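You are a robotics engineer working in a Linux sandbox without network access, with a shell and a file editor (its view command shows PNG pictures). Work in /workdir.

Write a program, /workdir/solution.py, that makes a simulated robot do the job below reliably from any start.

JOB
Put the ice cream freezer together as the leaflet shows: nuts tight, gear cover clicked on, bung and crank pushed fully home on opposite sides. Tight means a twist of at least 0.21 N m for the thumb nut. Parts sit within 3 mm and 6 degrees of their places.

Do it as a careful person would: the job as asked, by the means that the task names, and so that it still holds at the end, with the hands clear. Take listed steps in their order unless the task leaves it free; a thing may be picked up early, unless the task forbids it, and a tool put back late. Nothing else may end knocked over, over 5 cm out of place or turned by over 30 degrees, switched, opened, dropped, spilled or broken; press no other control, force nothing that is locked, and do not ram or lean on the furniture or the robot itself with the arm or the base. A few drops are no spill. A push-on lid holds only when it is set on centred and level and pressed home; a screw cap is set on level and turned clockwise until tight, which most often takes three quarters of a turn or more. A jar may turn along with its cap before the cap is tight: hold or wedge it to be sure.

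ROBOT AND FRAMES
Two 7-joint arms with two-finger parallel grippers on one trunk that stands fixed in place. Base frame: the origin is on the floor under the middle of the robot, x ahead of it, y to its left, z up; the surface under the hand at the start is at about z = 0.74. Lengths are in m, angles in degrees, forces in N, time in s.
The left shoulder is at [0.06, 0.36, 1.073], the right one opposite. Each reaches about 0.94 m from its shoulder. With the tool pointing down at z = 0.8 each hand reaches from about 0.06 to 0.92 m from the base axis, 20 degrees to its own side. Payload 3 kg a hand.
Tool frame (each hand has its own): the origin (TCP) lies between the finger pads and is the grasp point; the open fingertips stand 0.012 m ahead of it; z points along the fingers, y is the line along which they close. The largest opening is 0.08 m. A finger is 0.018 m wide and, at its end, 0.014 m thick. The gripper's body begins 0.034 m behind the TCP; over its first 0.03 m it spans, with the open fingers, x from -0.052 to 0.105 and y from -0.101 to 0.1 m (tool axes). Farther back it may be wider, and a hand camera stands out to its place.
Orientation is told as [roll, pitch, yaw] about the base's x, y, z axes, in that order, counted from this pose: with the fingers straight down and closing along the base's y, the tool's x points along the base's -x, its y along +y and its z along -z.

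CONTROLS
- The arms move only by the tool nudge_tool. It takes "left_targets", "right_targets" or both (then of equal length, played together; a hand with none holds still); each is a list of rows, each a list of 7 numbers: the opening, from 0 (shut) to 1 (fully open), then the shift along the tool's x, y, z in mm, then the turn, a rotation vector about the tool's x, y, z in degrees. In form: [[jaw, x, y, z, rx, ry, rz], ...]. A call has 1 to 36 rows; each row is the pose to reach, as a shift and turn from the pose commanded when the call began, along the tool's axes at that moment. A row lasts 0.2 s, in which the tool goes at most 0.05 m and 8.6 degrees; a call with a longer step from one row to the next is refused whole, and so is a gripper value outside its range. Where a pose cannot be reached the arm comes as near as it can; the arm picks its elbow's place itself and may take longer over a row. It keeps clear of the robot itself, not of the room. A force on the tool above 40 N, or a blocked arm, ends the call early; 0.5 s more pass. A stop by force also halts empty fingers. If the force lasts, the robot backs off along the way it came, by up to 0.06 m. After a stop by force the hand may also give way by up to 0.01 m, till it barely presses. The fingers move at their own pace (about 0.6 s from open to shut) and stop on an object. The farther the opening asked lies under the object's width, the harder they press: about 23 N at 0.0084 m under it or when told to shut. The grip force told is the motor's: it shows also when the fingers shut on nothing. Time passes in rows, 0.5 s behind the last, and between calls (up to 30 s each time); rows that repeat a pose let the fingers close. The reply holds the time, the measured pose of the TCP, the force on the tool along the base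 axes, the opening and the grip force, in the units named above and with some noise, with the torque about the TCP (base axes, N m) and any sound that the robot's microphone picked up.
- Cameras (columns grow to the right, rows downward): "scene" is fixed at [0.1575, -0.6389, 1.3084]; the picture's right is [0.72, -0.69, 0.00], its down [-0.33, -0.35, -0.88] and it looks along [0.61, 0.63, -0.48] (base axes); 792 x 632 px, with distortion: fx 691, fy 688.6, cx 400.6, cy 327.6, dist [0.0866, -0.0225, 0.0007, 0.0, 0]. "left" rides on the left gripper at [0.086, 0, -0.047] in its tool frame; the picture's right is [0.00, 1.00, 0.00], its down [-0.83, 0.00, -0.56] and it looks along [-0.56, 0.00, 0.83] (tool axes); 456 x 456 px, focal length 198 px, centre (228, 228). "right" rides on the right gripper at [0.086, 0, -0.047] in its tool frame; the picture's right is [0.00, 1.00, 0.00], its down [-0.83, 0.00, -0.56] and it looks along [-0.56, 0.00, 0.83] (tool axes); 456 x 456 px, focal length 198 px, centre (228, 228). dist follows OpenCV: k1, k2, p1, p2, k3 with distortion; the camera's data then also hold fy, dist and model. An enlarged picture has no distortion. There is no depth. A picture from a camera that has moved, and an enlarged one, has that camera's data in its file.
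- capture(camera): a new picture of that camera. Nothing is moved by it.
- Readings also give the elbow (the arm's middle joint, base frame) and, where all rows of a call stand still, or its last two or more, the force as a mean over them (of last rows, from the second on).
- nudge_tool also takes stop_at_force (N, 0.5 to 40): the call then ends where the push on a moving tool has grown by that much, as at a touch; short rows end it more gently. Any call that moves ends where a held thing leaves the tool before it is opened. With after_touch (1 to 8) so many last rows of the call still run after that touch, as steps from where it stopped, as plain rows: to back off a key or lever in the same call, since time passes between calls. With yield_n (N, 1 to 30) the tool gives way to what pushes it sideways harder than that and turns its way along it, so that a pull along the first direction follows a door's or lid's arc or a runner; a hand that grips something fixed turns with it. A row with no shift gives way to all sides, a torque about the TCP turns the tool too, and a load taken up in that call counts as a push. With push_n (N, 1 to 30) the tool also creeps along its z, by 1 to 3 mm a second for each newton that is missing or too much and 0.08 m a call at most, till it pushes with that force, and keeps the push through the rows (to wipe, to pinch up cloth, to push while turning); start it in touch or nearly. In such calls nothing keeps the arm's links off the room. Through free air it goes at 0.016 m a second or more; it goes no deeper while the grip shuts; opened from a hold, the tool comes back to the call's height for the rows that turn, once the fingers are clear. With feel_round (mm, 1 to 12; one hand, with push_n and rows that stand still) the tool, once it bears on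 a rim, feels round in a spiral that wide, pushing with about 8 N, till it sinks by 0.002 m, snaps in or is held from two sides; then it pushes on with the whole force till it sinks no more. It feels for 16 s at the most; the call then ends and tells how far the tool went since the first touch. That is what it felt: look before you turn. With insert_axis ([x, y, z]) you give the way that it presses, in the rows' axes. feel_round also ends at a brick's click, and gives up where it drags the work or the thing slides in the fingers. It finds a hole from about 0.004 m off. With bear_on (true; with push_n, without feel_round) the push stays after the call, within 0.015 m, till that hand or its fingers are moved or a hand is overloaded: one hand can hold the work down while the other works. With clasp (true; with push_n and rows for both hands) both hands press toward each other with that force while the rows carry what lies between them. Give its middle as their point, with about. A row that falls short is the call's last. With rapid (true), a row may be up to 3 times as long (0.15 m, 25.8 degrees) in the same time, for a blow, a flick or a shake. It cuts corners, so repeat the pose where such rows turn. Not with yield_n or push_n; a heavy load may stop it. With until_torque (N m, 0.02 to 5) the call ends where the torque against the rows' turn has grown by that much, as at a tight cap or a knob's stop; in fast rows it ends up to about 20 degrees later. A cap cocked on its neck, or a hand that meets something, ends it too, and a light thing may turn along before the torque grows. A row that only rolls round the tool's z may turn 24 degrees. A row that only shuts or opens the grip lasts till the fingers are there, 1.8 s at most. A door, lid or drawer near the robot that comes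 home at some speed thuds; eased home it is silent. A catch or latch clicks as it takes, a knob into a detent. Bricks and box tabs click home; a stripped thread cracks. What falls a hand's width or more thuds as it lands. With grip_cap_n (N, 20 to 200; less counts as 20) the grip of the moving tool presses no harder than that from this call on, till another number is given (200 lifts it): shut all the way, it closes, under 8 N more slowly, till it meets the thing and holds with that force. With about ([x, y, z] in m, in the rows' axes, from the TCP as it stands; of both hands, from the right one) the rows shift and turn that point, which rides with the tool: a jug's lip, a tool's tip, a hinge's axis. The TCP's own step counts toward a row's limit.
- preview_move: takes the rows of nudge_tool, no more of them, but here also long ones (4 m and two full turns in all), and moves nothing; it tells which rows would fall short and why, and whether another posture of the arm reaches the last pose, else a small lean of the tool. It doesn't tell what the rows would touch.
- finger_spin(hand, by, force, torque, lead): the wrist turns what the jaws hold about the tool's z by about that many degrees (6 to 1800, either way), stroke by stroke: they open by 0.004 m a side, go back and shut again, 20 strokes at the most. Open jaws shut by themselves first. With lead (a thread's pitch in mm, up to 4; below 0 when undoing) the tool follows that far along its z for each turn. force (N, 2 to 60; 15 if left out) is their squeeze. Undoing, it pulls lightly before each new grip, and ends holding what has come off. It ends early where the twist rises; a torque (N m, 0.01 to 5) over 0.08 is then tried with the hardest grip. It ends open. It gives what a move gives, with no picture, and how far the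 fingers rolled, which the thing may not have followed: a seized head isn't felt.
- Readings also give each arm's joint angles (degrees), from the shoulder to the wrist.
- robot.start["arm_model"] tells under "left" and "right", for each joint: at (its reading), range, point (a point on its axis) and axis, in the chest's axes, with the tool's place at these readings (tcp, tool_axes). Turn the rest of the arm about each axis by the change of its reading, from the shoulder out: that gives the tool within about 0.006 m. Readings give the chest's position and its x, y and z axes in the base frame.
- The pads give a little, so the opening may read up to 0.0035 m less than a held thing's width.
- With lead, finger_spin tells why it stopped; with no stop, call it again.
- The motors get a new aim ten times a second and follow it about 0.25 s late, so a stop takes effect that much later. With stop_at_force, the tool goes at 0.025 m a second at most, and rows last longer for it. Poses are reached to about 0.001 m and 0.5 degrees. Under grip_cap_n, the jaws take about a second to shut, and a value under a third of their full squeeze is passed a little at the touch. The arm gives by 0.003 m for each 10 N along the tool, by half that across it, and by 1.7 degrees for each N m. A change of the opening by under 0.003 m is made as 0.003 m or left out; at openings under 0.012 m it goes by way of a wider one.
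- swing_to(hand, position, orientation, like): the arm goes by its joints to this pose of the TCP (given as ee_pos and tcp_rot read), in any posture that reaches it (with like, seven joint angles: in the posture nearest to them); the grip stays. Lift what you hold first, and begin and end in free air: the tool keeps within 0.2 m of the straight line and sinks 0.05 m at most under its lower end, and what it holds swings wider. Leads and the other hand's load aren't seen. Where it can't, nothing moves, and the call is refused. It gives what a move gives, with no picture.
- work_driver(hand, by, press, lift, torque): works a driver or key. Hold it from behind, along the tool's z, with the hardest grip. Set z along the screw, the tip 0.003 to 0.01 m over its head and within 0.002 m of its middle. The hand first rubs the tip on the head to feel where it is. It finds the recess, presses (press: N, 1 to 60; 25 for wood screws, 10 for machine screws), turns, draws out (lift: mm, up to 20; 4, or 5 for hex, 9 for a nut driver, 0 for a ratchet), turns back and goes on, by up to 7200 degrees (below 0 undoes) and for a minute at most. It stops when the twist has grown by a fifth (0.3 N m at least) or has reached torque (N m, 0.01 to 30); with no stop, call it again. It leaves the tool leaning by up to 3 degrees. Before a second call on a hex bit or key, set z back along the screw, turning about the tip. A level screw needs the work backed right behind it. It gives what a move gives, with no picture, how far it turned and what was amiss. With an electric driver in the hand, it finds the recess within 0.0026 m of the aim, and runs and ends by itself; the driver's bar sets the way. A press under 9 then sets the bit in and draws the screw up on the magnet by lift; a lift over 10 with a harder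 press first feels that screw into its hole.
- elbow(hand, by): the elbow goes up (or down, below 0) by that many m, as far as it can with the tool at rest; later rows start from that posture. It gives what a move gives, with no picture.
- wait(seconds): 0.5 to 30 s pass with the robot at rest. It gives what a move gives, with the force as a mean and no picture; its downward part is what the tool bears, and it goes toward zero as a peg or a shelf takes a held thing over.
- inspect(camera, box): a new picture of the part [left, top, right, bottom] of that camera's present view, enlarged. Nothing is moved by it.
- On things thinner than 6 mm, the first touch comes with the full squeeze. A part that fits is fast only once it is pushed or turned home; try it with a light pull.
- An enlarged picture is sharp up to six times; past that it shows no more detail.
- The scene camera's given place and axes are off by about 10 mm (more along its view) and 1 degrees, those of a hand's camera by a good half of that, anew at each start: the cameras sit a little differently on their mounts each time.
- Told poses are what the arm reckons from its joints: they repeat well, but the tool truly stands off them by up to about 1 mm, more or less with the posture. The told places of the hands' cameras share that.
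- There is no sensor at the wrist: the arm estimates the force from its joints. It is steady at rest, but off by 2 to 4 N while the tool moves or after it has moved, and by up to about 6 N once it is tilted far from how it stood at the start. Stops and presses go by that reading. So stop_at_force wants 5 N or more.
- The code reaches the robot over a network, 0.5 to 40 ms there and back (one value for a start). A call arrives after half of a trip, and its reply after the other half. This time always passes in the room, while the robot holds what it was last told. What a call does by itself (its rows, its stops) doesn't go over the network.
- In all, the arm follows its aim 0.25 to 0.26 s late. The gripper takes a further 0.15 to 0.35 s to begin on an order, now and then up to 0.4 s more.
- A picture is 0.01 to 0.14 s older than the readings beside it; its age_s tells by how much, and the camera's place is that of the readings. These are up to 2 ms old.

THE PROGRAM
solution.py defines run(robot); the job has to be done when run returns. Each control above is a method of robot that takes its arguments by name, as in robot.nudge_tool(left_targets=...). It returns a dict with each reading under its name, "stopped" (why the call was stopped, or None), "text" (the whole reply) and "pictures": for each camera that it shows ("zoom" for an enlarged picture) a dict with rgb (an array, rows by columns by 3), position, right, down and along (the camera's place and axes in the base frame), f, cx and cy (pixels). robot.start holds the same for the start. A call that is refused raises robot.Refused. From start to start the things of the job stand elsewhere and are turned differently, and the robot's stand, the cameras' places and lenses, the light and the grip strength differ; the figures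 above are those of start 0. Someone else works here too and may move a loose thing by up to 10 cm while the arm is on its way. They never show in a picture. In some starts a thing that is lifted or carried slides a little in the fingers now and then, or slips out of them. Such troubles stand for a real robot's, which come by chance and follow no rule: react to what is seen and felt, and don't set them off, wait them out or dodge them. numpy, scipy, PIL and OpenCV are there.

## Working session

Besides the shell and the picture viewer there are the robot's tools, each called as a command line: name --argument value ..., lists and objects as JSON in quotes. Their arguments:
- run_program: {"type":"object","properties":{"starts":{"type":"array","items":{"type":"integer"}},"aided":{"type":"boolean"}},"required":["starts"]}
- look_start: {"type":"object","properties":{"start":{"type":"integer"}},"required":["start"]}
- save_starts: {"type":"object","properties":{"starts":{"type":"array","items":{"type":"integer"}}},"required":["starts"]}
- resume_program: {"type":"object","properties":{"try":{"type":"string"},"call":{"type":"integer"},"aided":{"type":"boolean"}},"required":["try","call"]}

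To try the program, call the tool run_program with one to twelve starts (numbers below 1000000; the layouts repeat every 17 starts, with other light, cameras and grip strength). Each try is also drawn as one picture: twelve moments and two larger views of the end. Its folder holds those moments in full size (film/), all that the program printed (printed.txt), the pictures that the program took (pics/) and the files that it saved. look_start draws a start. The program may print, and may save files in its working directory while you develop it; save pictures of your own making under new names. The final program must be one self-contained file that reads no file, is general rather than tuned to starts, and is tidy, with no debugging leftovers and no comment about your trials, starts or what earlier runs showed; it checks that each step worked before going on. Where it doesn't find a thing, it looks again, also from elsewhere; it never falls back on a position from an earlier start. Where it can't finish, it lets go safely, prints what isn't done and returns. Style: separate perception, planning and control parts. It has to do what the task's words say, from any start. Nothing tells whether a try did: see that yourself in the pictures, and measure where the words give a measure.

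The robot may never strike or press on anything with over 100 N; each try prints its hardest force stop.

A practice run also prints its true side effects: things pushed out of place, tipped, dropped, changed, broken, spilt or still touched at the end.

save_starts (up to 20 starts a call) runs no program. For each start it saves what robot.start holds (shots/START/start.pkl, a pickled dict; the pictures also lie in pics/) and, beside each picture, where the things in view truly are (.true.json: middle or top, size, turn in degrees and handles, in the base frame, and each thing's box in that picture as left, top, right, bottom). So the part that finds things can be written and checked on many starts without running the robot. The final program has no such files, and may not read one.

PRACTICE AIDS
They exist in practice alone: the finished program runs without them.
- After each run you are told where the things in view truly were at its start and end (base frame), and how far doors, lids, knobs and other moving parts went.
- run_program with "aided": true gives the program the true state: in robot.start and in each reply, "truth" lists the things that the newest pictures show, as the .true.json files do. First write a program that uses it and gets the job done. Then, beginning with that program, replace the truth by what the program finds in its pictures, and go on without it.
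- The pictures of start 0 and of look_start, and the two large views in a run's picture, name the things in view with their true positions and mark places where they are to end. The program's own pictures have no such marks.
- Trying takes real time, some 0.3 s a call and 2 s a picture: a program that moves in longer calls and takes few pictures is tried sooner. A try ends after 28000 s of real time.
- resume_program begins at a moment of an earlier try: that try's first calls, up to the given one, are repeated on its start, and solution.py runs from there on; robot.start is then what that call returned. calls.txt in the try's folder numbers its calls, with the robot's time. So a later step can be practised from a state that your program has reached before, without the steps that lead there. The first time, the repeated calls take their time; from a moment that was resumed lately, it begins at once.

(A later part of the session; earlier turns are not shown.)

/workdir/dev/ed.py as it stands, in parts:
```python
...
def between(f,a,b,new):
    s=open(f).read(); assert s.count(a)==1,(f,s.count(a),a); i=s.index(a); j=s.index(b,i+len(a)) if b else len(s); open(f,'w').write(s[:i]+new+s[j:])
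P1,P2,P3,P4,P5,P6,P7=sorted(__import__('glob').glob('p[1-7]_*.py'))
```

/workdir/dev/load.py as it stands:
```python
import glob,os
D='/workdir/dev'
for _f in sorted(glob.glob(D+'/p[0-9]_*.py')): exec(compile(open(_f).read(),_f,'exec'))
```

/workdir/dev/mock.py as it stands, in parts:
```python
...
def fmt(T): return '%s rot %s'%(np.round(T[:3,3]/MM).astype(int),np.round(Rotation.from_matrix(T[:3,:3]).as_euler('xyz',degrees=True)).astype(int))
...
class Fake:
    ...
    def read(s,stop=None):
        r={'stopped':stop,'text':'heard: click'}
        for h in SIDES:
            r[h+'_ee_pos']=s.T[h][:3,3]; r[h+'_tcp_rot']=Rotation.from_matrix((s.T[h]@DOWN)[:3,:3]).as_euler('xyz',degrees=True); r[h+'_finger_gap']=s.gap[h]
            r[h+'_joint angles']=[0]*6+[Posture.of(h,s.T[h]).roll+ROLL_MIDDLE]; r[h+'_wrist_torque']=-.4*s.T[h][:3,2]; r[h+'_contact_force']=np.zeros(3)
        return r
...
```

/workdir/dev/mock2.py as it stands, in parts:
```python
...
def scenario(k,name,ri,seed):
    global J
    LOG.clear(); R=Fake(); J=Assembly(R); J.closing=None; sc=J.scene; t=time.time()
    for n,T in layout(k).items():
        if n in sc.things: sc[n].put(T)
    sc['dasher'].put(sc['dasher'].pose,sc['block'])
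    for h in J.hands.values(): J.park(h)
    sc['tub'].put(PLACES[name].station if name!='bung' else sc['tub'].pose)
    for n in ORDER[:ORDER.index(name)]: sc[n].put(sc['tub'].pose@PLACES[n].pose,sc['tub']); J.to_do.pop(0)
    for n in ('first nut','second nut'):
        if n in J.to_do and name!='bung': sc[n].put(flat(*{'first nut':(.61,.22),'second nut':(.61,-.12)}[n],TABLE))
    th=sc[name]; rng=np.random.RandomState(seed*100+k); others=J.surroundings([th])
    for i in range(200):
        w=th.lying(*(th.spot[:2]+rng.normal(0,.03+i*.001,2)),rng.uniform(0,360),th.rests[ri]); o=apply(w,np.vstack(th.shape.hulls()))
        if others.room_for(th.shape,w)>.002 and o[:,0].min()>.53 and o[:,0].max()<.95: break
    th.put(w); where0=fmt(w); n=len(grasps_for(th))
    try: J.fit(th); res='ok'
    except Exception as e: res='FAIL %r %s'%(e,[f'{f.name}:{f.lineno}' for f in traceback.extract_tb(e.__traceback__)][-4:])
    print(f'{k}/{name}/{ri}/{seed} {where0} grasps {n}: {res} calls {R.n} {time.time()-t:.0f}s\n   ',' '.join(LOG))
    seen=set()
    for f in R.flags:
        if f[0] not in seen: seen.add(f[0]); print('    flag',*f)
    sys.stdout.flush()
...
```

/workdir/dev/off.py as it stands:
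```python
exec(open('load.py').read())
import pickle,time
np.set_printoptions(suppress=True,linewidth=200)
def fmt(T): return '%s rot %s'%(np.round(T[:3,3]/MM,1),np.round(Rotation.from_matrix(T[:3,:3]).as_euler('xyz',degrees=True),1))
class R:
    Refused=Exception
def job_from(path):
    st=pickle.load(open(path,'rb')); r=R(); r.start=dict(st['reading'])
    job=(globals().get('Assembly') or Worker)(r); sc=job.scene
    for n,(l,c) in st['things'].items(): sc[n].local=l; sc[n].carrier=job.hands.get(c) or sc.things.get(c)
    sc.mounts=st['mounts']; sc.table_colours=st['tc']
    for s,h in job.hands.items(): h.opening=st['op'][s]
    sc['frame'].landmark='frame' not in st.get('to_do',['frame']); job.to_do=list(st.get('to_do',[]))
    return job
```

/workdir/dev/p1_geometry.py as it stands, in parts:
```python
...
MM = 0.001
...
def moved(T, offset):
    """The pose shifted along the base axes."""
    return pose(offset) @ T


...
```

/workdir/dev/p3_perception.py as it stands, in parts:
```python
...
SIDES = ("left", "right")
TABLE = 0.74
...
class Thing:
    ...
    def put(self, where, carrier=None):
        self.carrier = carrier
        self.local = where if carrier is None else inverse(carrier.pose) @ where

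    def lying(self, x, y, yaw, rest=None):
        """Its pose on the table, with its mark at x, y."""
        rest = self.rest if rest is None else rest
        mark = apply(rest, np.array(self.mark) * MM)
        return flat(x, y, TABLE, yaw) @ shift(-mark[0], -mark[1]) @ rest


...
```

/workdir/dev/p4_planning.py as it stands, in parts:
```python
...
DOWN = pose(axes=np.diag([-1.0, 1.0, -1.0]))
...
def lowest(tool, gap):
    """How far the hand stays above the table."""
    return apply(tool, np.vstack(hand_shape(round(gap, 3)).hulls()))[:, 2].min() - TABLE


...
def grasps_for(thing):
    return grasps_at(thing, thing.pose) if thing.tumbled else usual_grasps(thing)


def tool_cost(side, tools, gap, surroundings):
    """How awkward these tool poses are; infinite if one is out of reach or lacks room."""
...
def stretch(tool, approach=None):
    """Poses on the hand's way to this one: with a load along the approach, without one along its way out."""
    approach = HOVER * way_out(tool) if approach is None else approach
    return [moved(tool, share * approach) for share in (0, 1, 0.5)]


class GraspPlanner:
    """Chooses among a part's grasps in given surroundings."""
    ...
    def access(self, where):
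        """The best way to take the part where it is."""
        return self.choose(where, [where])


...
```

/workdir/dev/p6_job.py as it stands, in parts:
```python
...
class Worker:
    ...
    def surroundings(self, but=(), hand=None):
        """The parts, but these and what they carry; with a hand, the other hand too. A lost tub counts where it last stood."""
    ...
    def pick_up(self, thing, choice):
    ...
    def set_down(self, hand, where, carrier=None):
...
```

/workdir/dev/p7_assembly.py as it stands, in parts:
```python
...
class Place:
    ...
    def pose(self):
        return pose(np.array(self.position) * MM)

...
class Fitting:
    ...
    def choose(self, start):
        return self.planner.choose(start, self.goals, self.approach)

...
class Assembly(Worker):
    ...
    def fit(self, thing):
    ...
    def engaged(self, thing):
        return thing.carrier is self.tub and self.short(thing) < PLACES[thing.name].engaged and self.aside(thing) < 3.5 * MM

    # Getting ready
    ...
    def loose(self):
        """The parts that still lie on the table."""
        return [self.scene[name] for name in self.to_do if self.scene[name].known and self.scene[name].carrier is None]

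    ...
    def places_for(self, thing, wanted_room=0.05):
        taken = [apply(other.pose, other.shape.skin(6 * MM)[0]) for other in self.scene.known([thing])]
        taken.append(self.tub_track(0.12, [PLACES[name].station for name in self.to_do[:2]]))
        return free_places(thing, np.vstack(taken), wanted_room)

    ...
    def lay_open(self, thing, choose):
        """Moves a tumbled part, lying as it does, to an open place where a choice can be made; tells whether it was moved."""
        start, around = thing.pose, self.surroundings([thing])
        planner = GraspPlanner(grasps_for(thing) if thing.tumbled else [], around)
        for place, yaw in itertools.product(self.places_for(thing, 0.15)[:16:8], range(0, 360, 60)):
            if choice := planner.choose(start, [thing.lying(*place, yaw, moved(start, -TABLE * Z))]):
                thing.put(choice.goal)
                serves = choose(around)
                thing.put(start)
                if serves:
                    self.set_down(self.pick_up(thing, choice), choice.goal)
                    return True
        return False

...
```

```bash
cd /workdir/dev; cat p4_planning.py
```

```text
# ----------------------------------------------------------------------------
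# Planning: what an arm can reach, how far it stays from things, and its ways
# ----------------------------------------------------------------------------

SHOULDERS = {"left": np.array([0.06, 0.36, 1.073]), "right": np.array([0.06, -0.36, 1.073])}
UPPER_ARM, FOREARM, WRIST_OFFSET, HAND_LENGTH = 0.3266, 0.3928, 0.088, 0.207
ROLL_MIDDLE, ROLL_RANGE = -45.0, 164.0
DOWN = pose(axes=np.diag([-1.0, 1.0, -1.0]))
FULL_GAP = 0.08
TUB_FOOT = 0.065
HOVER, ABOVE_ALL = 0.07, 1.0
PASSING_PLAY = 0.014
MEETING_POINTS = [(x, y, 1.1) for x in (0.58, 0.66) for y in (-0.15, 0.24)]


def tool_pose(position, yaw=0.0, pitch=0.0, roll=0.0):
    return pose(position) @ turn(Z, yaw) @ turn(Y, pitch) @ turn(X, roll) @ DOWN


PARKED = {"left": tool_pose((0.42, 0.50, 1.12), -25, 5), "right": tool_pose((0.42, -0.50, 1.12), 25, 5)}


def aimed_at(point, distance, yaw, pitch=0.0):
    """The tool pose from which the hand's camera looks at the point."""
    axes = tool_pose((0, 0, 0), yaw, pitch)
    return moved(axes, point - apply(axes @ CAMERA, distance * Z))


@dataclass
class Posture:
    """The arm behind a tool pose, with its elbow up. Each link is two ends and a radius."""

    links: list
    slack: float
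    swivel: float
    bend: float
    roll: float

    @classmethod
    def of(cls, side, tool):
        shoulder, axis = SHOULDERS[side], tool[:3, 2]
        flange = tool[:3, 3] - HAND_LENGTH * axis
        forearm = unit(unit(flange - shoulder) - 0.3 * Z)
        for _ in range(4):
            across = unit(forearm - (forearm @ axis) * axis)
            wrist = flange - WRIST_OFFSET * across
            span, way = np.linalg.norm(wrist - shoulder), unit(wrist - shoulder)
            ahead = min((UPPER_ARM ** 2 - FOREARM ** 2 + span ** 2) / (2 * span), UPPER_ARM)
            up = unit(Z - way[2] * way)
            elbow = shoulder + ahead * way + np.sqrt(max(UPPER_ARM ** 2 - ahead ** 2, 0)) * up
            link = unit(wrist - elbow)
            forearm = unit(link - 0.215 * unit(up - (up @ link) * link))
        sideways = np.cross(way, up)
        swivel = np.degrees(np.arctan2(axis @ sideways, axis @ np.cross(forearm, sideways)))
        bend = np.degrees(np.arccos(np.clip(forearm @ axis, -1, 1)))
        mirror = -1 if side == "left" else 1
        roll = mirror * np.degrees(np.arctan2(across @ tool[:3, 1], -across @ tool[:3, 0]))
        inward = mirror * np.cross(across, axis)
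        links = [(flange, wrist, 0.06), (wrist, wrist - FOREARM * forearm, 0.065),
                 (wrist + 0.08 * inward, wrist - 0.3 * forearm + 0.06 * inward, 0.07)]
        return cls(links, UPPER_ARM + FOREARM - span, swivel, bend, wrap(roll - ROLL_MIDDLE))

    def possible(self, margin=1.0):
        return (self.slack > 2 * MM + 6 * MM * margin and abs(self.roll) < ROLL_RANGE - 10 * margin
                and self.bend > 6 + 10 * margin and abs(self.swivel) < 130 - 15 * margin)

    @property
    def strain(self):
        return ramp(-self.slack, -0.04, 0) ** 2 + ramp(abs(self.roll), 110, ROLL_RANGE) ** 2 + ramp(-self.bend, -35, -10) ** 2


def distance_to_link(points, a, b):
    share = np.clip((points - a) @ (b - a) / ((b - a) @ (b - a)), 0, 1)
    return np.linalg.norm(points - a - share[:, None] * (b - a), axis=1)


class Surroundings:
    """Everything that one hand has to keep clear of, as points, and the tool poses that led to trouble."""

    FAR = 0.04

    def __init__(self, solids, shunned=()):
        self.clouds, self.shunned = [], shunned
        for shape, where in solids:
            centre, radius = shape.ball()
            self.clouds.append((apply(where, shape.skin(6 * MM)[0]), apply(where, centre), radius))

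    def near(self, centre, radius):
        clouds = [points for points, middle, size in self.clouds if np.linalg.norm(middle - centre) < size + radius + self.FAR]
        points = np.vstack(clouds + [np.empty((0, 3))])
        return points[np.linalg.norm(points - centre, axis=1) < radius + self.FAR]

    def room_for(self, shape, where):
        centre, radius = shape.ball()
        points = self.near(apply(where, centre), radius)
        return float(np.min(shape.distance(apply(inverse(where), points)), initial=self.FAR))

    def room_for_arm(self, side, tool, gap):
        hand, arm = hand_shape(round(gap, 3)), Posture.of(side, tool)
        body = apply(tool, np.vstack(hand.hulls()[6:]))
        room = min(self.room_for(hand, tool), body[:, 2].min() - TABLE)
        for a, b, radius in arm.links:
            points = self.near((a + b) / 2, np.linalg.norm(b - a) / 2 + radius)
            room = min(room, np.min(distance_to_link(points, a, b), initial=min(a[2], b[2]) - TABLE) - radius)
        return room


def spin_between(start, goal):
    """How much of the turn from one pose to the other goes about the vertical."""
    _, _, z, w = Rotation.from_matrix(goal[:3, :3] @ start[:3, :3].T).as_quat()
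    return wrap(2 * np.degrees(np.arctan2(z, w)))


def way_out(tool):
    """The way in which the open hand leaves a part: straight up, or backwards if the hand lies rather flat."""
    return Z if lean(tool @ DOWN) < 43 else -tool[:3, 2]


def upright(tool):
    return tool_pose(tool[:3, 3], spin_between(DOWN, tool))


def sweep(start, goal, step, angle, laps=0):
    """Poses from start to goal: along a line, turning about the vertical and leaning over evenly."""
    spin = spin_between(start, goal) + 360 * laps
    tip = rotation_of(turn(Z, -spin) @ pose(axes=goal[:3, :3] @ start[:3, :3].T))
    way = goal[:3, 3] - start[:3, 3]
    count = max(1, int(np.ceil(max(np.linalg.norm(way) / step, np.hypot(spin, np.linalg.norm(tip)) / angle))))
    return [pose(start[:3, 3] + share * way) @ turn(Z, share * spin) @ turn(tip, share) @ pose(axes=start[:3, :3])
            for share in np.arange(1, count + 1) / count]


def way_between(side, start, goal, step=0.015, angle=4.0):
    """The sweep that turns the way round that the wrist allows."""
    def winding(laps):
        rolls = [Posture.of(side, tool).roll for tool in [start] + sweep(start, goal, 0.1, 30, laps)]
        return abs(np.unwrap(rolls, period=360)).max() + abs(laps)

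    return sweep(start, goal, step, angle, min((0, 1, -1), key=winding))


def lifted(side, tool, height):
    """The tool raised to at least that height, and drawn in as far as the arm needs."""
    tool = moved(tool, max(height - tool[2, 3], 0) * Z)
    inward = unit((SHOULDERS[side] - tool[:3, 3]) * (1, 1, 0))
    return moved(tool, inward * max(15 * MM - Posture.of(side, tool).slack, 0) * 1.2)


def route_corners(side, start, goal):
    """Ways worth trying, the simplest first: straight, lifted, and lifted with the hand upright.

    A hand that is to lie flat above the parts, or lay so, turns over up there.
    """
    low, high = sorted((start, goal), key=lambda tool: tool[2, 3])
    turns_over = high[2, 3] > ABOVE_ALL and lean(high @ DOWN) > 43
    if not turns_over:
        yield [start, goal]
    for height in np.arange(high[2, 3] if turns_over else low[2, 3] + 0.04, 1.27, 0.04):
        first, last = lifted(side, start, height), lifted(side, goal, height)
        yield [start, first, last, goal]
        if max(lean(start @ DOWN), lean(goal @ DOWN)) > 12:
            yield [start, first, lifted(side, upright(first), height), lifted(side, upright(last), height), last, goal]


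def split_at_descent(start, poses):
    """The poses before the tool begins to sink among the parts, and those from there on."""
    heights = np.array([tool[2, 3] for tool in [start] + poses])
    sinking = np.flatnonzero((heights[1:] < ABOVE_ALL) & (np.diff(heights) < -2 * MM))
    count = sinking[0] if len(sinking) else len(poses)
    return poses[:count], poses[count:]


class Router:
    """Finds a clear way for a hand and its load."""

    def __init__(self, side, start, goal, gap, load, surroundings):
        self.side, self.start, self.goal = side, start, goal
        self.gap, self.load, self.surroundings = gap, load, surroundings
        self.ends = [(tool[:3, 3], self.room(tool)) for tool in (start, goal)]
        self.least_bend = min([22.0] + [Posture.of(side, tool).bend - 4 for tool in (start, goal)])

    def room(self, tool):
        free = self.surroundings.room_for_arm(self.side, tool, self.gap)
        return min(free, self.surroundings.room_for(self.load.shape, tool @ self.load.local)) if self.load else free

    def legs(self, corners):
        return [way_between(self.side, a, b) for a, b in zip(corners, corners[1:]) if not np.allclose(a, b, atol=1e-4)]

    def margin(self, tool):
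        """The share of the wanted room that is left at this pose."""
        arm = Posture.of(self.side, tool)
        if not arm.possible(0) or arm.bend < self.least_bend:
            return 0.0
        wanted = min([15 * MM] + [free - 0.3 * abs(free) + 0.05 * np.linalg.norm(tool[:3, 3] - end) for end, free in self.ends])
        return min(1 + (self.room(tool) - wanted) / (abs(wanted) + MM), 1.0)

    def best(self, ways):
        """The first of the ways with all the wanted room, else the one with the most."""
        best, best_margin = None, 0.3
        for corners in ways:
            least = 1.0
            for tool in itertools.chain(*self.legs(corners)):
                if (least := min(least, self.margin(tool))) <= best_margin:
                    break
            else:
                best, best_margin = corners, least
                if least == 1.0:
                    break
        return best

    def step_aside(self, tool):
        """A pose near the tool from which the way up is clear."""
        asides = [moved(tool, reach * turn(Z, angle)[:3, 0] + 0.02 * Z) for reach in (0.03, 0.07) for angle in range(0, 360, 45)]
        way = self.best([tool, aside, lifted(self.side, aside, ABOVE_ALL)] for aside in [tool] + asides)
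        return way[1] if way else tool

    def ways(self):
        yield from route_corners(self.side, self.start, self.goal)
        for corners in route_corners(self.side, self.step_aside(self.start), self.step_aside(self.goal)):
            yield [self.start, *corners, self.goal]
        first, last = (lifted(self.side, tool, ABOVE_ALL + 0.05) for tool in (self.start, self.goal))
        yield [self.start, first, PARKED[self.side], last, self.goal]

    def plan(self):
        """The poses along the way; None if there is no way."""
        corners = self.best(self.ways())
        return corners and [tool for leg in self.legs(corners) for tool in leg[:-1:2] + leg[-1:]]


@dataclass
class Grasp:
    """A tool pose in a part's frame, the part's width there and the opening to come with.

    A makeshift grasp only serves to move the part on the table.
    """

    tool: np.ndarray
    width: float
    opening: float
    cost: float = 0.0
    makeshift: bool = False


def usual_grasps(thing):
    def made(point, yaws, pitches, width, opening, cost=0.0, makeshift=False):
        return [Grasp(inverse(thing.rest) @ tool_pose(np.array(point) * MM, yaw, pitch), width * MM, opening * MM,
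                      cost + abs(pitch - pitches[0]) / 20, makeshift) for yaw in yaws for pitch in pitches]

    def round_about(grasps, angles):
        return [replace(grasp, tool=turn(Z, angle) @ grasp.tool) for angle in angles for grasp in grasps]

    anyway, square_on, both_ways = range(0, 360, 15), range(0, 360, 90), (0, 180)
    if thing.kind == "tub":
        return (round_about(made((0, 84, 150), both_ways, (0,), 12, 44), np.arange(16) * 22.5)
                + round_about(made((104, 0, 179), both_ways, (0,), 28, 48, 1), (0, 90, -90)))
    if thing.kind == "can":
        return round_about(made((0, 45.2, 134), both_ways, (0, -12, -24, -34), 4, 20), anyway)
    if thing.kind == "dasher":
        return made((0, 0, 187), square_on, (0, -10, -18, -25, -32, -40), 6.9, 30)
    if thing.kind == "lid":
        return made((0, 0, 31), anyway, (0, -15, 15, -25), 30, 50)
    if thing.kind == "frame":
        return [grasp for x in (47, 60, 76) for grasp in made((x, 0, 20), both_ways, (0, -15, 15), 22, 40, (x - 47) / 8)]
    if thing.kind == "nut":
        return made((0, 0, 15), anyway, (0,), 27, 48) + made((0, 0, 17), anyway, (20, -20, 32), 27, 48, 2, True)
    if thing.kind == "gear":
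        return made((0, 0, 23), square_on, (0, -15, 15, -25, 25), 19.2, 36)
    if thing.kind == "cover":
        return made((0, 0, 42), anyway, (0, -12, -24, -32), 24, 46)
    if thing.kind == "bung":
        return made((-13, 0, 16.5), (180,), (40, 34), 20, 40) + made((-9, 0, 15), both_ways, (0, 20, -20, 35), 20, 40, 2, True)
    return made((8, 0, 15), (180,), (0, -10, -20), 24, 42) + made((9, 0, 17), (0,), (10, 20, 0, 30), 24, 42, 1)


def pinches(thing):
    """Where the jaws can shut on the part: poses with y across it, each with the part's width there and an opening."""
    def made(point, width, opening, turns):
        return [(turned @ pose(np.array(point) * MM), width * MM, opening * MM) for turned in turns]

    anyway = [turn(Z, angle) for angle in range(0, 360, 15)]
    round_peg = [shift(z=10 * MM) @ turn(X, angle) for angle in (0, 90)]
    return {
        "bung": made((-9, 0, 0), 20, 36, round_peg) + made((13, 0, 0), 12, 28, round_peg),
        "can": made((0, 45.2, 131), 4, 22, anyway),
        "dasher": made((0, 0, 132), 9, 26, anyway[:12]) + made((0, 0, 148), 9, 26, anyway[:12]),
        "lid": made((0, 49, 3), 5, 20, anyway) + made((0, 0, 23), 30, 46, anyway[:12]),
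        "frame": made((78, 0, 12), 22, 38, anyway[:1]) + made((95, 0, 12), 22, 38, anyway[:1]),
        "nut": made((0, 0, 9), 27, 42, anyway[:12]),
        "gear": made((0, 0, 2), 57, 72, anyway[:12]) + made((0, 0, 17), 19.2, 34, anyway[:12:6]),
        "cover": made((0, 0, 9), 74, 80, anyway[:12]) + made((0, 0, 36), 24, 40, anyway[:12]),
        "crank": made((48, -72, 0), 24, 40, [turn(X, 90)]) + made((10, 0, 0), 24, 40, [turn(X, 90)]),
    }[thing.kind]


def stays_off(shape, tool, gap):
    """Whether the hand, at this pose in the part's frame, touches the part with its pads at most."""
    return hand_shape(round(max(gap + 4 * MM, 12 * MM), 3)).distance(apply(inverse(tool), shape.skin(6 * MM)[0])).min() > MM


def lowest(tool, gap):
    """How far the hand stays above the table."""
    return apply(tool, np.vstack(hand_shape(round(gap, 3)).hulls()))[:, 2].min() - TABLE


def grasps_at(thing, where):
    """All the grasps that the part allows when it lies like that."""
    found = []
    for pinch, width, opening in pinches(thing):
        if abs((where @ pinch)[2, 1]) > 0.18:
            continue
        for pitch, flip in itertools.product(range(0, 360, 15), (0, 180)):
            for depth in (0, 4, 8):
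                tool = pinch @ turn(Y, pitch) @ turn(Z, flip) @ shift(z=-depth * MM)
                if lowest(where @ tool, opening) < 1.2 * MM:
                    continue
                ways = where[:3, :3].T @ way_out(where @ tool), -tool[:3, 2]
                if stays_off(thing.shape, tool, width) and all(
                        stays_off(thing.shape, moved(tool, distance * way), opening) for way in ways for distance in (0.012, 0.03)):
                    cost = depth / 8 + lean(where @ tool @ DOWN) / 60 + 5 * abs((where @ pinch)[2, 1]) + 10 * max(width - 0.05, 0)
                    found.append(Grasp(tool, width, opening, cost, True))
                    break
    return found


def grasps_for(thing):
    return grasps_at(thing, thing.pose) if thing.tumbled else usual_grasps(thing)


def tool_cost(side, tools, gap, surroundings):
    """How awkward these tool poses are; infinite if one is out of reach or lacks room."""
    arms = [Posture.of(side, tool) for tool in tools]
    if not all(arm.possible() for arm in arms) or lowest(tools[0], gap) < 0:
        return np.inf
    room = min(surroundings.room_for_arm(side, tool, gap) for tool in tools)
    if room < 3 * MM:
        return np.inf
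    farthest = max(apply(tool, np.vstack(hand_shape(FULL_GAP).hulls()))[:, 0].max() for tool in tools)
    troubles = sum(distance < 0.09 and angle < 25 for distance, angle in (apart(tools[0], tool) for tool in surroundings.shunned))
    return 2 * max(arm.strain for arm in arms) + 2 * ramp(-room, -0.02, 0) ** 2 + 50 * max(farthest - 0.93, 0) + 2 * troubles


@dataclass
class Choice:
    """A hand and a grasp that bring a part to a goal, and the tool poses on its first and last stretch.

    Where the other hand has to pick the part up, the giver's goal is where the hands meet.
    """

    side: str
    grasp: Grasp
    goal: np.ndarray
    cost: float
    tools: list
    giver: object = None

    def blocked_by(self, shape, where):
        surroundings = Surroundings([(shape, where)])
        room = min(surroundings.room_for_arm(self.side, tool, self.grasp.opening) for tool in self.tools)
        return room < 0.012 or bool(self.giver and self.giver.blocked_by(shape, where))


def stretch(tool, approach=None):
    """Poses on the hand's way to this one: with a load along the approach, without one along its way out."""
    approach = HOVER * way_out(tool) if approach is None else approach
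    return [moved(tool, share * approach) for share in (0, 1, 0.5)]


class GraspPlanner:
    """Chooses among a part's grasps in given surroundings."""

    def __init__(self, grasps, surroundings, sides=SIDES):
        self.grasps, self.surroundings, self.sides, self.costs = grasps, surroundings, sides, {}

    def cost(self, side, tools, gap):
        key = side, *np.round(np.r_[tools[0][:3].ravel(), tools[1][:3, 3], gap], 3)
        if key not in self.costs:
            self.costs[key] = tool_cost(side, tools, gap, self.surroundings)
        return self.costs[key]

    def choose(self, start, goals, approach=0.04 * Z):
        """The best way to bring the part from the start (None: anywhere) to one of the goals; None if there is none."""
        best, least = None, np.inf
        for side, grasp in itertools.product(self.sides, self.grasps if goals else []):
            tool = (goals[0] if start is None else start) @ grasp.tool
            base, first = grasp.cost + 3 * abs(tool[1, 3] - SHOULDERS[side][1]), []
            if base < least and start is not None:
                base += self.cost(side, first := stretch(tool), grasp.opening)
            for goal in goals if base < least else []:
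                last = stretch(goal @ grasp.tool, approach)
                total = base + apart(tool, last[0])[1] / 300
                if total < least and (total := total + self.cost(side, last, grasp.width + 0.012)) < least:
                    best, least = Choice(side, grasp, goal, total, first + last), total
        return best

    def access(self, where):
        """The best way to take the part where it is."""
        return self.choose(where, [where])


def other_side(side):
    return SIDES[1 - SIDES.index(side)]


def hands_fit(giving, taking):
    """Whether two hands can hold a part at once, and come and go along their axes."""
    for still, moving in ((giving, taking), (taking, giving)):
        holder = Surroundings([(hand_shape(round(still.width, 3)), still.tool)])
        for gap, back in itertools.product((moving.width, min(moving.width + PASSING_PLAY, FULL_GAP)), (0, 0.015, 0.04)):
            if holder.room_for(hand_shape(round(gap, 3)), moving.tool @ shift(z=-back)) < 4 * MM:
                return False
    return True


def easily_reached(side, tool):
    """Whether the hand gets there straight from its parking place, with the wrist neither stretched nor folded."""
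    arms = (Posture.of(side, on_way) for on_way in way_between(side, PARKED[side], tool, 0.04, 8))
    return all(arm.possible() and 28 < arm.bend < 135 for arm in arms)


def meeting_for(pick, taking, surroundings):
    """The best pose in which to hold the part out to the other hand; None if there is none."""
    grasps, options = {pick.side: pick.grasp, other_side(pick.side): taking}, []
    for yaw, pitch, roll in itertools.product(range(0, 360, 15), (15, 30, 45, 60, 75, 90), range(0, 360, 15)):
        turned = tool_pose((0, 0, 0), yaw, pitch) @ turn(Z, roll) @ inverse(pick.grasp.tool)
        left, right = ((turned @ grasps[side].tool)[:3, 2] for side in SIDES)
        if right[1] - left[1] < 0.8 or max(left[2], right[2]) > 0.1:
            continue
        for point in MEETING_POINTS:
            arms = [Posture.of(side, pose(point) @ turned @ grasps[side].tool) for side in SIDES]
            if all(arm.possible(1.2) for arm in arms):
                cost = sum(arm.strain + (arm.swivel / 90) ** 2 + ((arm.bend - 75) / 60) ** 2 for arm in arms)
                options.append((cost, pose(point) @ turned))
    for _, where in sorted(options, key=lambda option: option[0]):
        ways = {side: stretch(where @ grasp.tool, -HOVER * (where @ grasp.tool)[:3, 2]) for side, grasp in grasps.items()}
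        if all(tool_cost(side, tools, FULL_GAP, surroundings) < 1.5 and easily_reached(side, tools[0]) and easily_reached(side, tools[1])
               for side, tools in ways.items()):
            return where
    return None


def plan_handover(where, giving, taking, surroundings, finish):
    """Picks the part up with one of the first grasps and takes it over with one of the second; None if that fails.

    Finish chooses, with a planner for the taking hand, where the part goes from there.
    """
    picks = [GraspPlanner([grasp], surroundings, [side]).access(where) for grasp in giving for side in SIDES]
    pairs = [(pick.cost + grasp.cost + pick.grasp.tool[:3, 2] @ grasp.tool[:3, 2], pick, grasp)
             for pick in filter(None, picks) for grasp in taking]
    fitting = ((pick, grasp) for _, pick, grasp in sorted(pairs, key=lambda pair: pair[0])[:3000] if hands_fit(pick.grasp, grasp))
    for pick, grasp in itertools.islice(fitting, 30):
        meeting = meeting_for(pick, grasp, surroundings)
        if meeting is not None and (choice := finish(GraspPlanner([grasp], surroundings, [other_side(pick.side)]))):
            return replace(choice, giver=replace(pick, goal=meeting))
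    return None


def detour(thing, places):
    """How far the part would have to go. Places near the table's edge, where it could roll off, count as farther."""
    return np.linalg.norm(places - thing.spot[:2], axis=-1) + 2 * np.maximum(TABLE_FRONT + 0.15 - places[..., 0], 0)


def free_places(thing, taken, wanted_room):
    """Places for the part on the table, within easy reach and away from the taken points; the handiest first."""
    grid = np.mgrid[0.55:0.8:0.02, -0.46:0.64:0.02].reshape(2, -1).T
    size = np.linalg.norm((thing.outline - thing.spot)[:, :2], axis=1).max()
    room = cKDTree(taken[:, :2]).query(grid)[0] - size
    usable = (room > 0.015) & (grid[:, 0] - size > TABLE_FRONT + 0.02)
    return [grid[i] for i in np.argsort(detour(thing, grid) - 3 * np.minimum(room, wanted_room)) if usable[i]]


def drag_twist(start, goal, hold):
    """The twist on a grip that drags the tub from start to goal, as a lever of its friction."""
    spin, way = np.radians(spin_between(start, goal)), goal[:3, 3] - start[:3, 3]
    levers = [np.cross(where[:3, :3] @ hold[:3, 3], way)[2] for where in [start] + sweep(start, goal, 0.04, 20)]
    return np.abs(TUB_FOOT ** 2 * spin - np.array(levers)).max() / np.hypot(np.linalg.norm(way), TUB_FOOT * spin)
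```

```bash
cd /workdir/dev; export OMP_NUM_THREADS=1; (timeout 500 python3 mock2.py 13/second_nut/1/0 13/second_nut/1/1 5/first_nut/1/2 > /tmp/m_a.txt 2>&1 &) ; timeout 500 python3 mock2.py 3/second_nut/1/3 9/first_nut/1/4 7/bung/1/0 > /tmp/m_b.txt 2>&1; sleep 20; cut -c1-400 /tmp/m_a.txt /tmp/m_b.txt; cat t16.py | head -30; ls ../runs/045_start81 | grep ck_
```

```text
13/second nut/1/0 [583 -86 754] rot [63 90  0] grasps 12: ok calls 70 49s
    second/r (down 755,-191) second/r HANDOVER right A [ 660 -150 1100] rot [ -90   60 -165] B [ 660 -141 1104] rot [  45  -30 -165] (down 770,279) second/l
13/second nut/1/1 [ 596 -101  754] rot [-46  90   0] grasps 12: ok calls 56 10s
    second/l HANDOVER left A [ 580  240 1100] rot [ 90  75 180] B [ 581  232 1104] rot [45 15  0] (down 690,-180) second/r
5/first nut/1/2 [599 237 754] rot [ 3 90  0] grasps 12: FAIL Trouble('no clear way for the right hand') ['pick_up:210', 'g:61', 'take_over:221', 'travel:50'] calls 10 8s
    first/r HANDOVER right A [ 660 -150 1100] rot [ -90   60 -165] B [ 660 -141 1104] rot [  45  -30 -165] !!no clear way for the right hand [fit>plan>set_aside>pick_up>take_over>travel]
3/second nut/1/3 [597 -87 754] rot [162  90   0] grasps 12: FAIL Trouble('no grasp serves for the second nut') ['scenario:21', 'fit:118', 'plan:315'] calls 2 58s
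    !!the second nut is not where it should be [fit>plan] !!no grasp serves for the second nut [fit>plan]
9/first nut/1/4 [606 211 754] rot [-12  90   0] grasps 12: ok calls 81 14s
    tub/r first/r HANDOVER right A [ 660 -150 1100] rot [ -90   60 -165] B [ 660 -141 1104] rot [  45  -30 -165] (down 670,300) tub/r first/l
7/bung/1/0 [660 234 758] rot [ -8 -90   0] grasps 40: ok calls 101 31s
    bung/l HANDOVER left A [ 660 -150 1100] rot [  29   -7 -152] B [ 655 -174 1082] rot [ -97   57 -178] (down 573,261) first/r (down 670,-160) second/l (down 750,379) tub/l bung/l
exec(open('off.py').read())
job=job_from('../runs/045_start81/ck_secondnut_453.pkl'); st=pickle.load(open('../runs/045_start81/views_id_449.pkl','rb'))['state']
t=job.scene['second nut']; t.local=st['things']['second nut'][0]; t.carrier=None
print(fmt(t.pose), t.tumbled, fmt(job.tub.pose))
around=job.surroundings([t]); G=grasps_for(t); print(len(G))
for g in G:
    T=t.pose@g.tool; print(fmt(T@DOWN), round(g.cost,1), [round(tool_cost(s,stretch(T),g.opening,around),1) for s in SIDES], 'low',round(lowest(t.lying(0,0,0)@g.tool,g.opening)/MM))
for g in G:
    T=t.pose@g.tool
    if np.isfinite(tool_cost('right',stretch(T),g.opening,around)):
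        fits=[h for h in usual_grasps(t) if hands_fit(g,h)]
        pick=GraspPlanner([g],around,['right']).access(t.pose)
        print(fmt(g.tool),len(fits),[ (round(h.cost,1),meeting_for(pick,h,around) is not None) for h in fits[:6]])
for s in SIDES:
    a=Posture.of(s,t.pose@G[5].tool); print(s,a.slack,a.bend,a.swivel,a.roll)
ck_bung_20.pkl
ck_can_115.pkl
ck_dasher_152.pkl
ck_firstnut_233.pkl
ck_firstnut_248.pkl
ck_firstnut_272.pkl
ck_frame_205.pkl
ck_lid_175.pkl
ck_recover_244.pkl
ck_recover_267.pkl
ck_recover_436.pkl
ck_recover_449.pkl
ck_recover_462.pkl
ck_recover_478.pkl
ck_recover_496.pkl
ck_recover_513.pkl
ck_recover_529.pkl
ck_recover_542.pkl
ck_secondnut_423.pkl
ck_secondnut_440.pkl
ck_secondnut_453.pkl
ck_secondnut_465.pkl
ck_secondnut_482.pkl
ck_secondnut_500.pkl
ck_secondnut_517.pkl
ck_secondnut_532.pkl
```

```bash
cd /workdir/dev; export OMP_NUM_THREADS=1; cat mock.py | head -90; cat > /tmp/dbg.py <<'E'
import sys
sys.argv=['x']
src=open('mock2.py').read().replace("try: J.fit(th); res='ok'","return th\n    try: J.fit(th); res='ok'")
exec(src)
th=scenario(3,'second nut',1,3)
around=J.surroundings([th]); G=grasps_for(th)
print(fmt(th.pose), [ (o.name,fmt(o.pose)) for o in J.loose()])
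for g in G:
    T=th.pose@g.tool; print(fmt(T@DOWN), round(g.cost,1), [round(tool_cost(s,stretch(T),g.opening,around),1) for s in SIDES], 'low',round(lowest(th.lying(0,0,0)@g.tool,g.opening)/MM))
print(GraspPlanner(G,around).access(th.pose))
print([p for p in J.places_for(th,0.15)[:16:8]])
E
python3 /tmp/dbg.py 2>&1 | cut -c1-300
```

```text
# kinematic dry run: perfect perception, no physics
exec(open('load.py').read())
import warnings; warnings.simplefilter('ignore')
import json,sys,time,traceback
np.set_printoptions(suppress=True,linewidth=200)
def fmt(T): return '%s rot %s'%(np.round(T[:3,3]/MM).astype(int),np.round(Rotation.from_matrix(T[:3,:3]).as_euler('xyz',degrees=True)).astype(int))
def true_pose(t):
    n=t['name'].split()[-1]; x,y,z=t['centre']
    T=flat(x,y,t['foot_top_z'][0],t['yaw'])
    if n=='frame': T=T@shift(-.035)
    if n=='tub': T=T@shift(-.003)
    if n=='crank': T=flat(x,y,.752,t['yaw'])@turn(X,90)@shift(-.028,0,.036)
    return n,T
def layout(k):
    seen={}
    for f in glob.glob(f'../shots/{k}/pics/000_*.true.json'):
        for t in json.load(open(f))['things']: seen[t['name'],tuple(t['centre'])]=t
    out={}
    for t in sorted(seen.values(),key=lambda t:t['centre'][1]):
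        n,T=true_pose(t)
        if n=='nut': n='second nut' if 'first nut' in out else 'first nut'
        out[n]=T
    if 'block' not in out: out['block']=moved(out['dasher'],-.004*Z)
    return out
class Fake:
    class Refused(Exception): pass
    def __init__(s):
        s.T={'left':tool_pose((.516,.283,1.079)),'right':tool_pose((.66,-.19,1.139))}; s.gap={h:.08 for h in SIDES}; s.n=0; s.rows=0; s.pics=0; s.flags=[]; s.j7={h:0 for h in SIDES}; s.start=s.read()
    def read(s,stop=None):
        r={'stopped':stop,'text':'heard: click'}
        for h in SIDES:
            r[h+'_ee_pos']=s.T[h][:3,3]; r[h+'_tcp_rot']=Rotation.from_matrix((s.T[h]@DOWN)[:3,:3]).as_euler('xyz',degrees=True); r[h+'_finger_gap']=s.gap[h]
            r[h+'_joint angles']=[0]*6+[Posture.of(h,s.T[h]).roll+ROLL_MIDDLE]; r[h+'_wrist_torque']=-.4*s.T[h][:3,2]; r[h+'_contact_force']=np.zeros(3)
        return r
    def wait(s,**k): return s.read()
    def nudge_tool(s,**k):
        s.n+=1; h='left' if 'left_targets' in k else 'right'; rows=np.array(k[h+'_targets']); T0=s.T[h]; prev=T0; s.rows+=len(rows)
        assert 1<=len(rows)<=36,len(rows)
        hand=J.hands[h]; load=J.load_of(hand)
        for row in rows:
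            T=T0@twist(np.r_[row[1:4]*MM,np.radians(row[4:])]); d,a=apart(prev,T); r=rotation_of(inverse(prev)@T)
            assert d<=.05 and (a<=8.6 or (a<=24.001 and abs(r[2])>.99*a and d<.002)),(d,a)
            p=Posture.of(h,T)
            if not p.possible(0): s.flags.append((s.n,h,'posture slack %.0f bend %.0f roll %.0f swivel %.0f'%(p.slack/MM,p.bend,p.roll,p.swivel),where()))
            prev=T
            if load is None or load.name!='tub': pass
            s.T[h]=T
        if 'until_torque' in k: return s.read('torque')
        if k.get('stop_at_force',0)>30: return s.read('force')
        w=rows[-1][0]*.08
        if w<1e-6:
            near=[(apart(s.T[h],t.pose@g.tool)[0],g.width) for t in J.scene.known() if t.kind not in('stud','block') for g in usual_grasps(t)] if s.gap[h]>0 and not load else []
            if J.closing is not None: near=[(0,J.closing)]; J.closing=None
            w=s.gap[h] if load else min(near)[1] if near and min(near)[0]<.004 else 0
        s.gap[h]=w
        return s.read()
def where(): return '>'.join(f.name for f in traceback.extract_stack() if f.name in('fit','plan','bring_tub','slide_tub','set_aside','make_room','insert','brace','tighten','press_home','review','grip','park','travel','let_go','set_down','pick_up','recover','search','take_over','square_dasher'))
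LOG=[]
def wrapm(cls,name,f):
    o=getattr(cls,name)
    def g(*a,**k): f(*a,**k); return o(*a,**k)
    setattr(cls,name,g)
wrapm(Worker,'grip',lambda s,h,t,g:LOG.append('%s/%s'%(t.name.replace(' nut',''),h.side[0])))
wrapm(Worker,'set_down',lambda s,h,w,c=None:LOG.append('(down %d,%d)'%tuple(w[:2,3]/MM)))
wrapm(Hand,'take_hold',lambda h,w:setattr(J,'closing',w))
wrapm(Worker,'take_over',lambda s,g,t,c:LOG.append('HANDOVER %s A %s B %s'%(g.side,fmt(c.giver.goal@c.giver.grasp.tool@DOWN),fmt(c.giver.goal@c.grasp.tool@DOWN))))
def _tr(s,*a): Exception.__init__(s,*a); LOG.append('!!%s [%s]'%(a[0],where()))
Trouble.__init__=_tr
def _look(s,h,*a): s.rig.robot.pics+=len(a); return []
Worker.look=_look
Assembly.holds_fast=staticmethod(lambda h:True)
Scene.confirm=lambda s,*a,**k:True
Scene.track=lambda s,*a,**k:True
Scene.track_tub=lambda s,*a,**k:True
Scene.track_fitted=lambda s,*a,**k:True
Scene.find=lambda s,t,v:(t.put(s.last[t]),True)[1]
def displace(sc,rng,t):
    others=Surroundings([(o.shape,o.pose) for o in sc.known([t]) if o.carrier is not t])
    for _ in range(50):
        a=rng.uniform(0,6.28); w=moved(t.pose,rng.uniform(.04,.1)*np.array([np.cos(a),np.sin(a),0])); o=apply(w,np.vstack(t.shape.hulls()))
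        if others.room_for(t.shape,w)>.005 and o[:,0].min()>.53 and o[:,0].max()<.93: t.put(w); return 'moved %s to %s'%(t.name,fmt(w))
def dry(k,seed=0):
    global J
    LOG.clear(); R=Fake(); J=Assembly(R); J.closing=None; sc=J.scene; t=time.time(); note=''
    def survey():
        for n,T in layout(k).items():
            if n in sc.things: sc[n].put(T)
        sc['dasher'].put(sc['dasher'].pose,sc['block'])
        if seed:
            rng=np.random.RandomState(seed*100+k)
[597 -87 754] rot [162  90   0] [('second nut', '[597 -87 754] rot [162  90   0]'), ('gear', '[621 471 740] rot [  0   0 -99]'), ('cover', '[ 867 -292  740] rot [ 0  0 -9]'), ('crank', '[ 633 -227  752] rot [  90    0 -114]')]
[591 -89 757] rot [ 0 45 18] 1.3 [inf, inf] low -232
[592 -89 761] rot [   0  -30 -162] 1.5 [inf, inf] low -181
[590 -89 757] rot [ 0 30 18] 1.0 [inf, inf] low -179
[590 -90 758] rot [   0  -15 -162] 0.8 [inf, inf] low -122
[590 -90 758] rot [ 0 15 18] 0.8 [inf, inf] low -112
[589 -90 754] rot [   0    0 -162] 0.0 [inf, inf] low -103
[589 -90 754] rot [ 0  0 18] 0.0 [inf, inf] low -44
[588 -90 758] rot [   0   15 -162] 0.8 [np.float64(1.3), inf] low -86
[588 -90 758] rot [  0 -15  18] 0.8 [np.float64(1.5), inf] low -30
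[587 -91 757] rot [   0   30 -162] 1.0 [np.float64(0.0), inf] low -63
[585 -91 761] rot [  0 -30  18] 1.5 [inf, inf] low -12
[586 -91 757] rot [   0   45 -162] 1.2 [np.float64(0.6), inf] low -35
Choice(side='left', grasp=Grasp(tool=array([[-0.5      ,  0.       ,  0.8660254, -0.0034641],
       [ 0.       ,  1.       ,  0.       ,  0.       ],
       [-0.8660254,  0.       , -0.5      ,  0.011    ],
       [ 0.       ,  0.       ,  0.       ,  1.       ]]), width=0.027, opening=0.042, cost=np.float64(0.9999999999999997), makeshift=True), goal=array([[-0.        ,  0.3137595 , -0.94950249,  0.59709673],
       [-0.        , -0.94950249, -0.3137595 , -0.08707885],
       [-1.        ,  0.        ,  0.        ,  0.7537    ],
       [ 0.        ,  0.        ,  0.        ,  1.        ]]), cost=np.float64(2.4549277578667428), tools=[array([[ 0.82229328,  0.3137595 ,  0.47475124,  0.5866522 ],
       [ 0.2717237 , -0.94950249,  0.15687975, -0.0905302 ],
       [ 0.5       ,  0.        , -0.8660254 ,  0.7571641 ],
       [ 0.        ,  0.        ,  0.        ,  1.        ]]), array([[ 0.82229328,  0.3137595 ,  0.47475124,  0.5866522 ],
       [ 0.2717237 , -0.94950249,  0.15687975, -0.0905302 ],
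       [ 0.5       ,  0.        , -0.8660254 ,  0.8271641 ],
       [ 0.        ,  0.        ,  0.        ,  1.        ]]), array([[ 0.82229328,  0.3137595 ,  0.47475124,  0.5866522 ],
       [ 0.2717237 , -0.94950249,  0.15687975, -0.0905302 ],
       [ 0.5       ,  0.        , -0.8660254 ,  0.7921641 ],
       [ 0.        ,  0.        ,  0.        ,  1.        ]]), array([[ 0.82229328,  0.3137595 ,  0.47475124,  0.5866522 ],
       [ 0.2717237 , -0.94950249,  0.15687975, -0.0905302 ],
       [ 0.5       ,  0.        , -0.8660254 ,  0.7571641 ],
       [ 0.        ,  0.        ,  0.        ,  1.        ]]), array([[ 0.82229328,  0.3137595 ,  0.47475124,  0.5866522 ],
       [ 0.2717237 , -0.94950249,  0.15687975, -0.0905302 ],
       [ 0.5       ,  0.        , -0.8660254 ,  0.7971641 ],
       [ 0.        ,  0.        ,  0.        ,  1.        ]]), array([[ 0.82229328,  0.3137595 ,  0.47475124,  0.5866522 ],
       [ 0.2717237 , -0.94950249,  0.15687975, -0.0905302 ],
       [ 0.5       ,  0.        , -0.8660254 ,  0.7771641 ],
       [ 0.        ,  0.        ,  0.        ,  1.        ]])], giver=None)
[array([ 0.77, -0.16]), array([ 0.71, -0.14])]
```

```bash
cd /workdir/dev; export OMP_NUM_THREADS=1; python3 - <<'E'
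from ed import *
between(P7,"        for place, yaw in itertools.product(self.places_for(thing, 0.15)[:16:8]","        return False\n\n    def make_room",
'''        ways = (planner.choose(start, [thing.lying(*place, yaw, moved(start, -TABLE * Z))])
                for place in self.places_for(thing, 0.15)[::8] for yaw in range(0, 360, 60))
        for choice in itertools.islice(filter(None, ways), 12):
            thing.put(choice.goal)
            serves = choose(around)
            thing.put(start)
            if serves:
                self.set_down(self.pick_up(thing, choice), choice.goal)
                return True
''')
E
grep -n "def lay_open" -A18 p7_assembly.py; cat ed.py
(timeout 550 python3 mock2.py 13/second_nut/1/0 13/second_nut/1/5 13/second_nut/1/6 2/first_nut/1/7 > /tmp/m_a.txt 2>&1 &) ; timeout 550 python3 mock2.py 3/second_nut/1/3 4/first_nut/1/8 6/second_nut/1/9 > /tmp/m_b.txt 2>&1; sleep 20; cut -c1-400 /tmp/m_a.txt /tmp/m_b.txt
```

```text
242:    def lay_open(self, thing, choose):
243-        """Moves a tumbled part, lying as it does, to an open place where a choice can be made; tells whether it was moved."""
244-        start, around = thing.pose, self.surroundings([thing])
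245-        planner = GraspPlanner(grasps_for(thing) if thing.tumbled else [], around)
246-        ways = (planner.choose(start, [thing.lying(*place, yaw, moved(start, -TABLE * Z))])
247-                for place in self.places_for(thing, 0.15)[::8] for yaw in range(0, 360, 60))
248-        for choice in itertools.islice(filter(None, ways), 12):
249-            thing.put(choice.goal)
250-            serves = choose(around)
251-            thing.put(start)
252-            if serves:
253-                self.set_down(self.pick_up(thing, choice), choice.goal)
254-                return True
255-        return False
256-
257-    def make_room(self, thing, choose):
258-        """Moves the neighbours without which a choice can be made; tells whether any was moved."""
259-        neighbours = sorted(set(self.loose()) - {thing}, key=lambda other: np.linalg.norm(other.spot - thing.spot))
260-        for group in [[other] for other in neighbours] + [neighbours]:
def sub(f,a,b,n=1):
    s=open(f).read(); assert s.count(a)==n,(f,s.count(a),a[:60]); open(f,'w').write(s.replace(a,b))
def between(f,a,b,new):
    s=open(f).read(); assert s.count(a)==1,(f,s.count(a),a); i=s.index(a); j=s.index(b,i+len(a)) if b else len(s); open(f,'w').write(s[:i]+new+s[j:])
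P1,P2,P3,P4,P5,P6,P7=sorted(__import__('glob').glob('p[1-7]_*.py'))
13/second nut/1/0 [583 -86 754] rot [63 90  0] grasps 12: ok calls 70 52s
    second/r (down 755,-191) second/r HANDOVER right A [ 660 -150 1100] rot [ -90   60 -165] B [ 660 -141 1104] rot [  45  -30 -165] (down 770,279) second/l
13/second nut/1/5 [ 596 -101  754] rot [127  90   0] grasps 12: ok calls 70 50s
    second/r (down 675,-171) second/r HANDOVER right A [ 660 -150 1100] rot [ -90   60 -165] B [ 660 -141 1104] rot [  45  -30 -165] (down 610,-160) second/r
13/second nut/1/6 [ 613 -109  754] rot [-10  90   0] grasps 12: ok calls 56 11s
    second/l HANDOVER left A [ 580  240 1100] rot [ 90  75 180] B [ 581  232 1104] rot [45 15  0] (down 690,-200) second/r
2/first nut/1/7 [593 208 754] rot [78 90  0] grasps 12: ok calls 54 22s
    first/l HANDOVER left A [ 580  240 1100] rot [ 90  75 180] B [ 581  232 1104] rot [45 15  0] (down 750,-180) first/r
3/second nut/1/3 [597 -87 754] rot [162  90   0] grasps 12: ok calls 69 58s
    second/l (down 672,292) second/l HANDOVER left A [ 580  240 1100] rot [ 90  75 180] B [ 581  232 1104] rot [45 15  0] (down 770,-200) second/r
4/first nut/1/8 [602 202 754] rot [164  90   0] grasps 12: ok calls 77 25s
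    tub/l first/l HANDOVER left A [ 580  240 1100] rot [ 90  75 180] B [ 581  232 1104] rot [45 15  0] (down 790,-200) tub/l first/r
6/second nut/1/9 [649 -91 754] rot [82 90  0] grasps 12: FAIL Trouble('no grasp serves for the second nut') ['scenario:21', 'fit:118', 'plan:316'] calls 102 89s
    tub/l tub/l tub/l tub/l tub/l tub/l tub/l tub/l tub/l tub/l !!the second nut is not where it should be [fit>plan] !!no grasp serves for the second nut [fit>plan]
```

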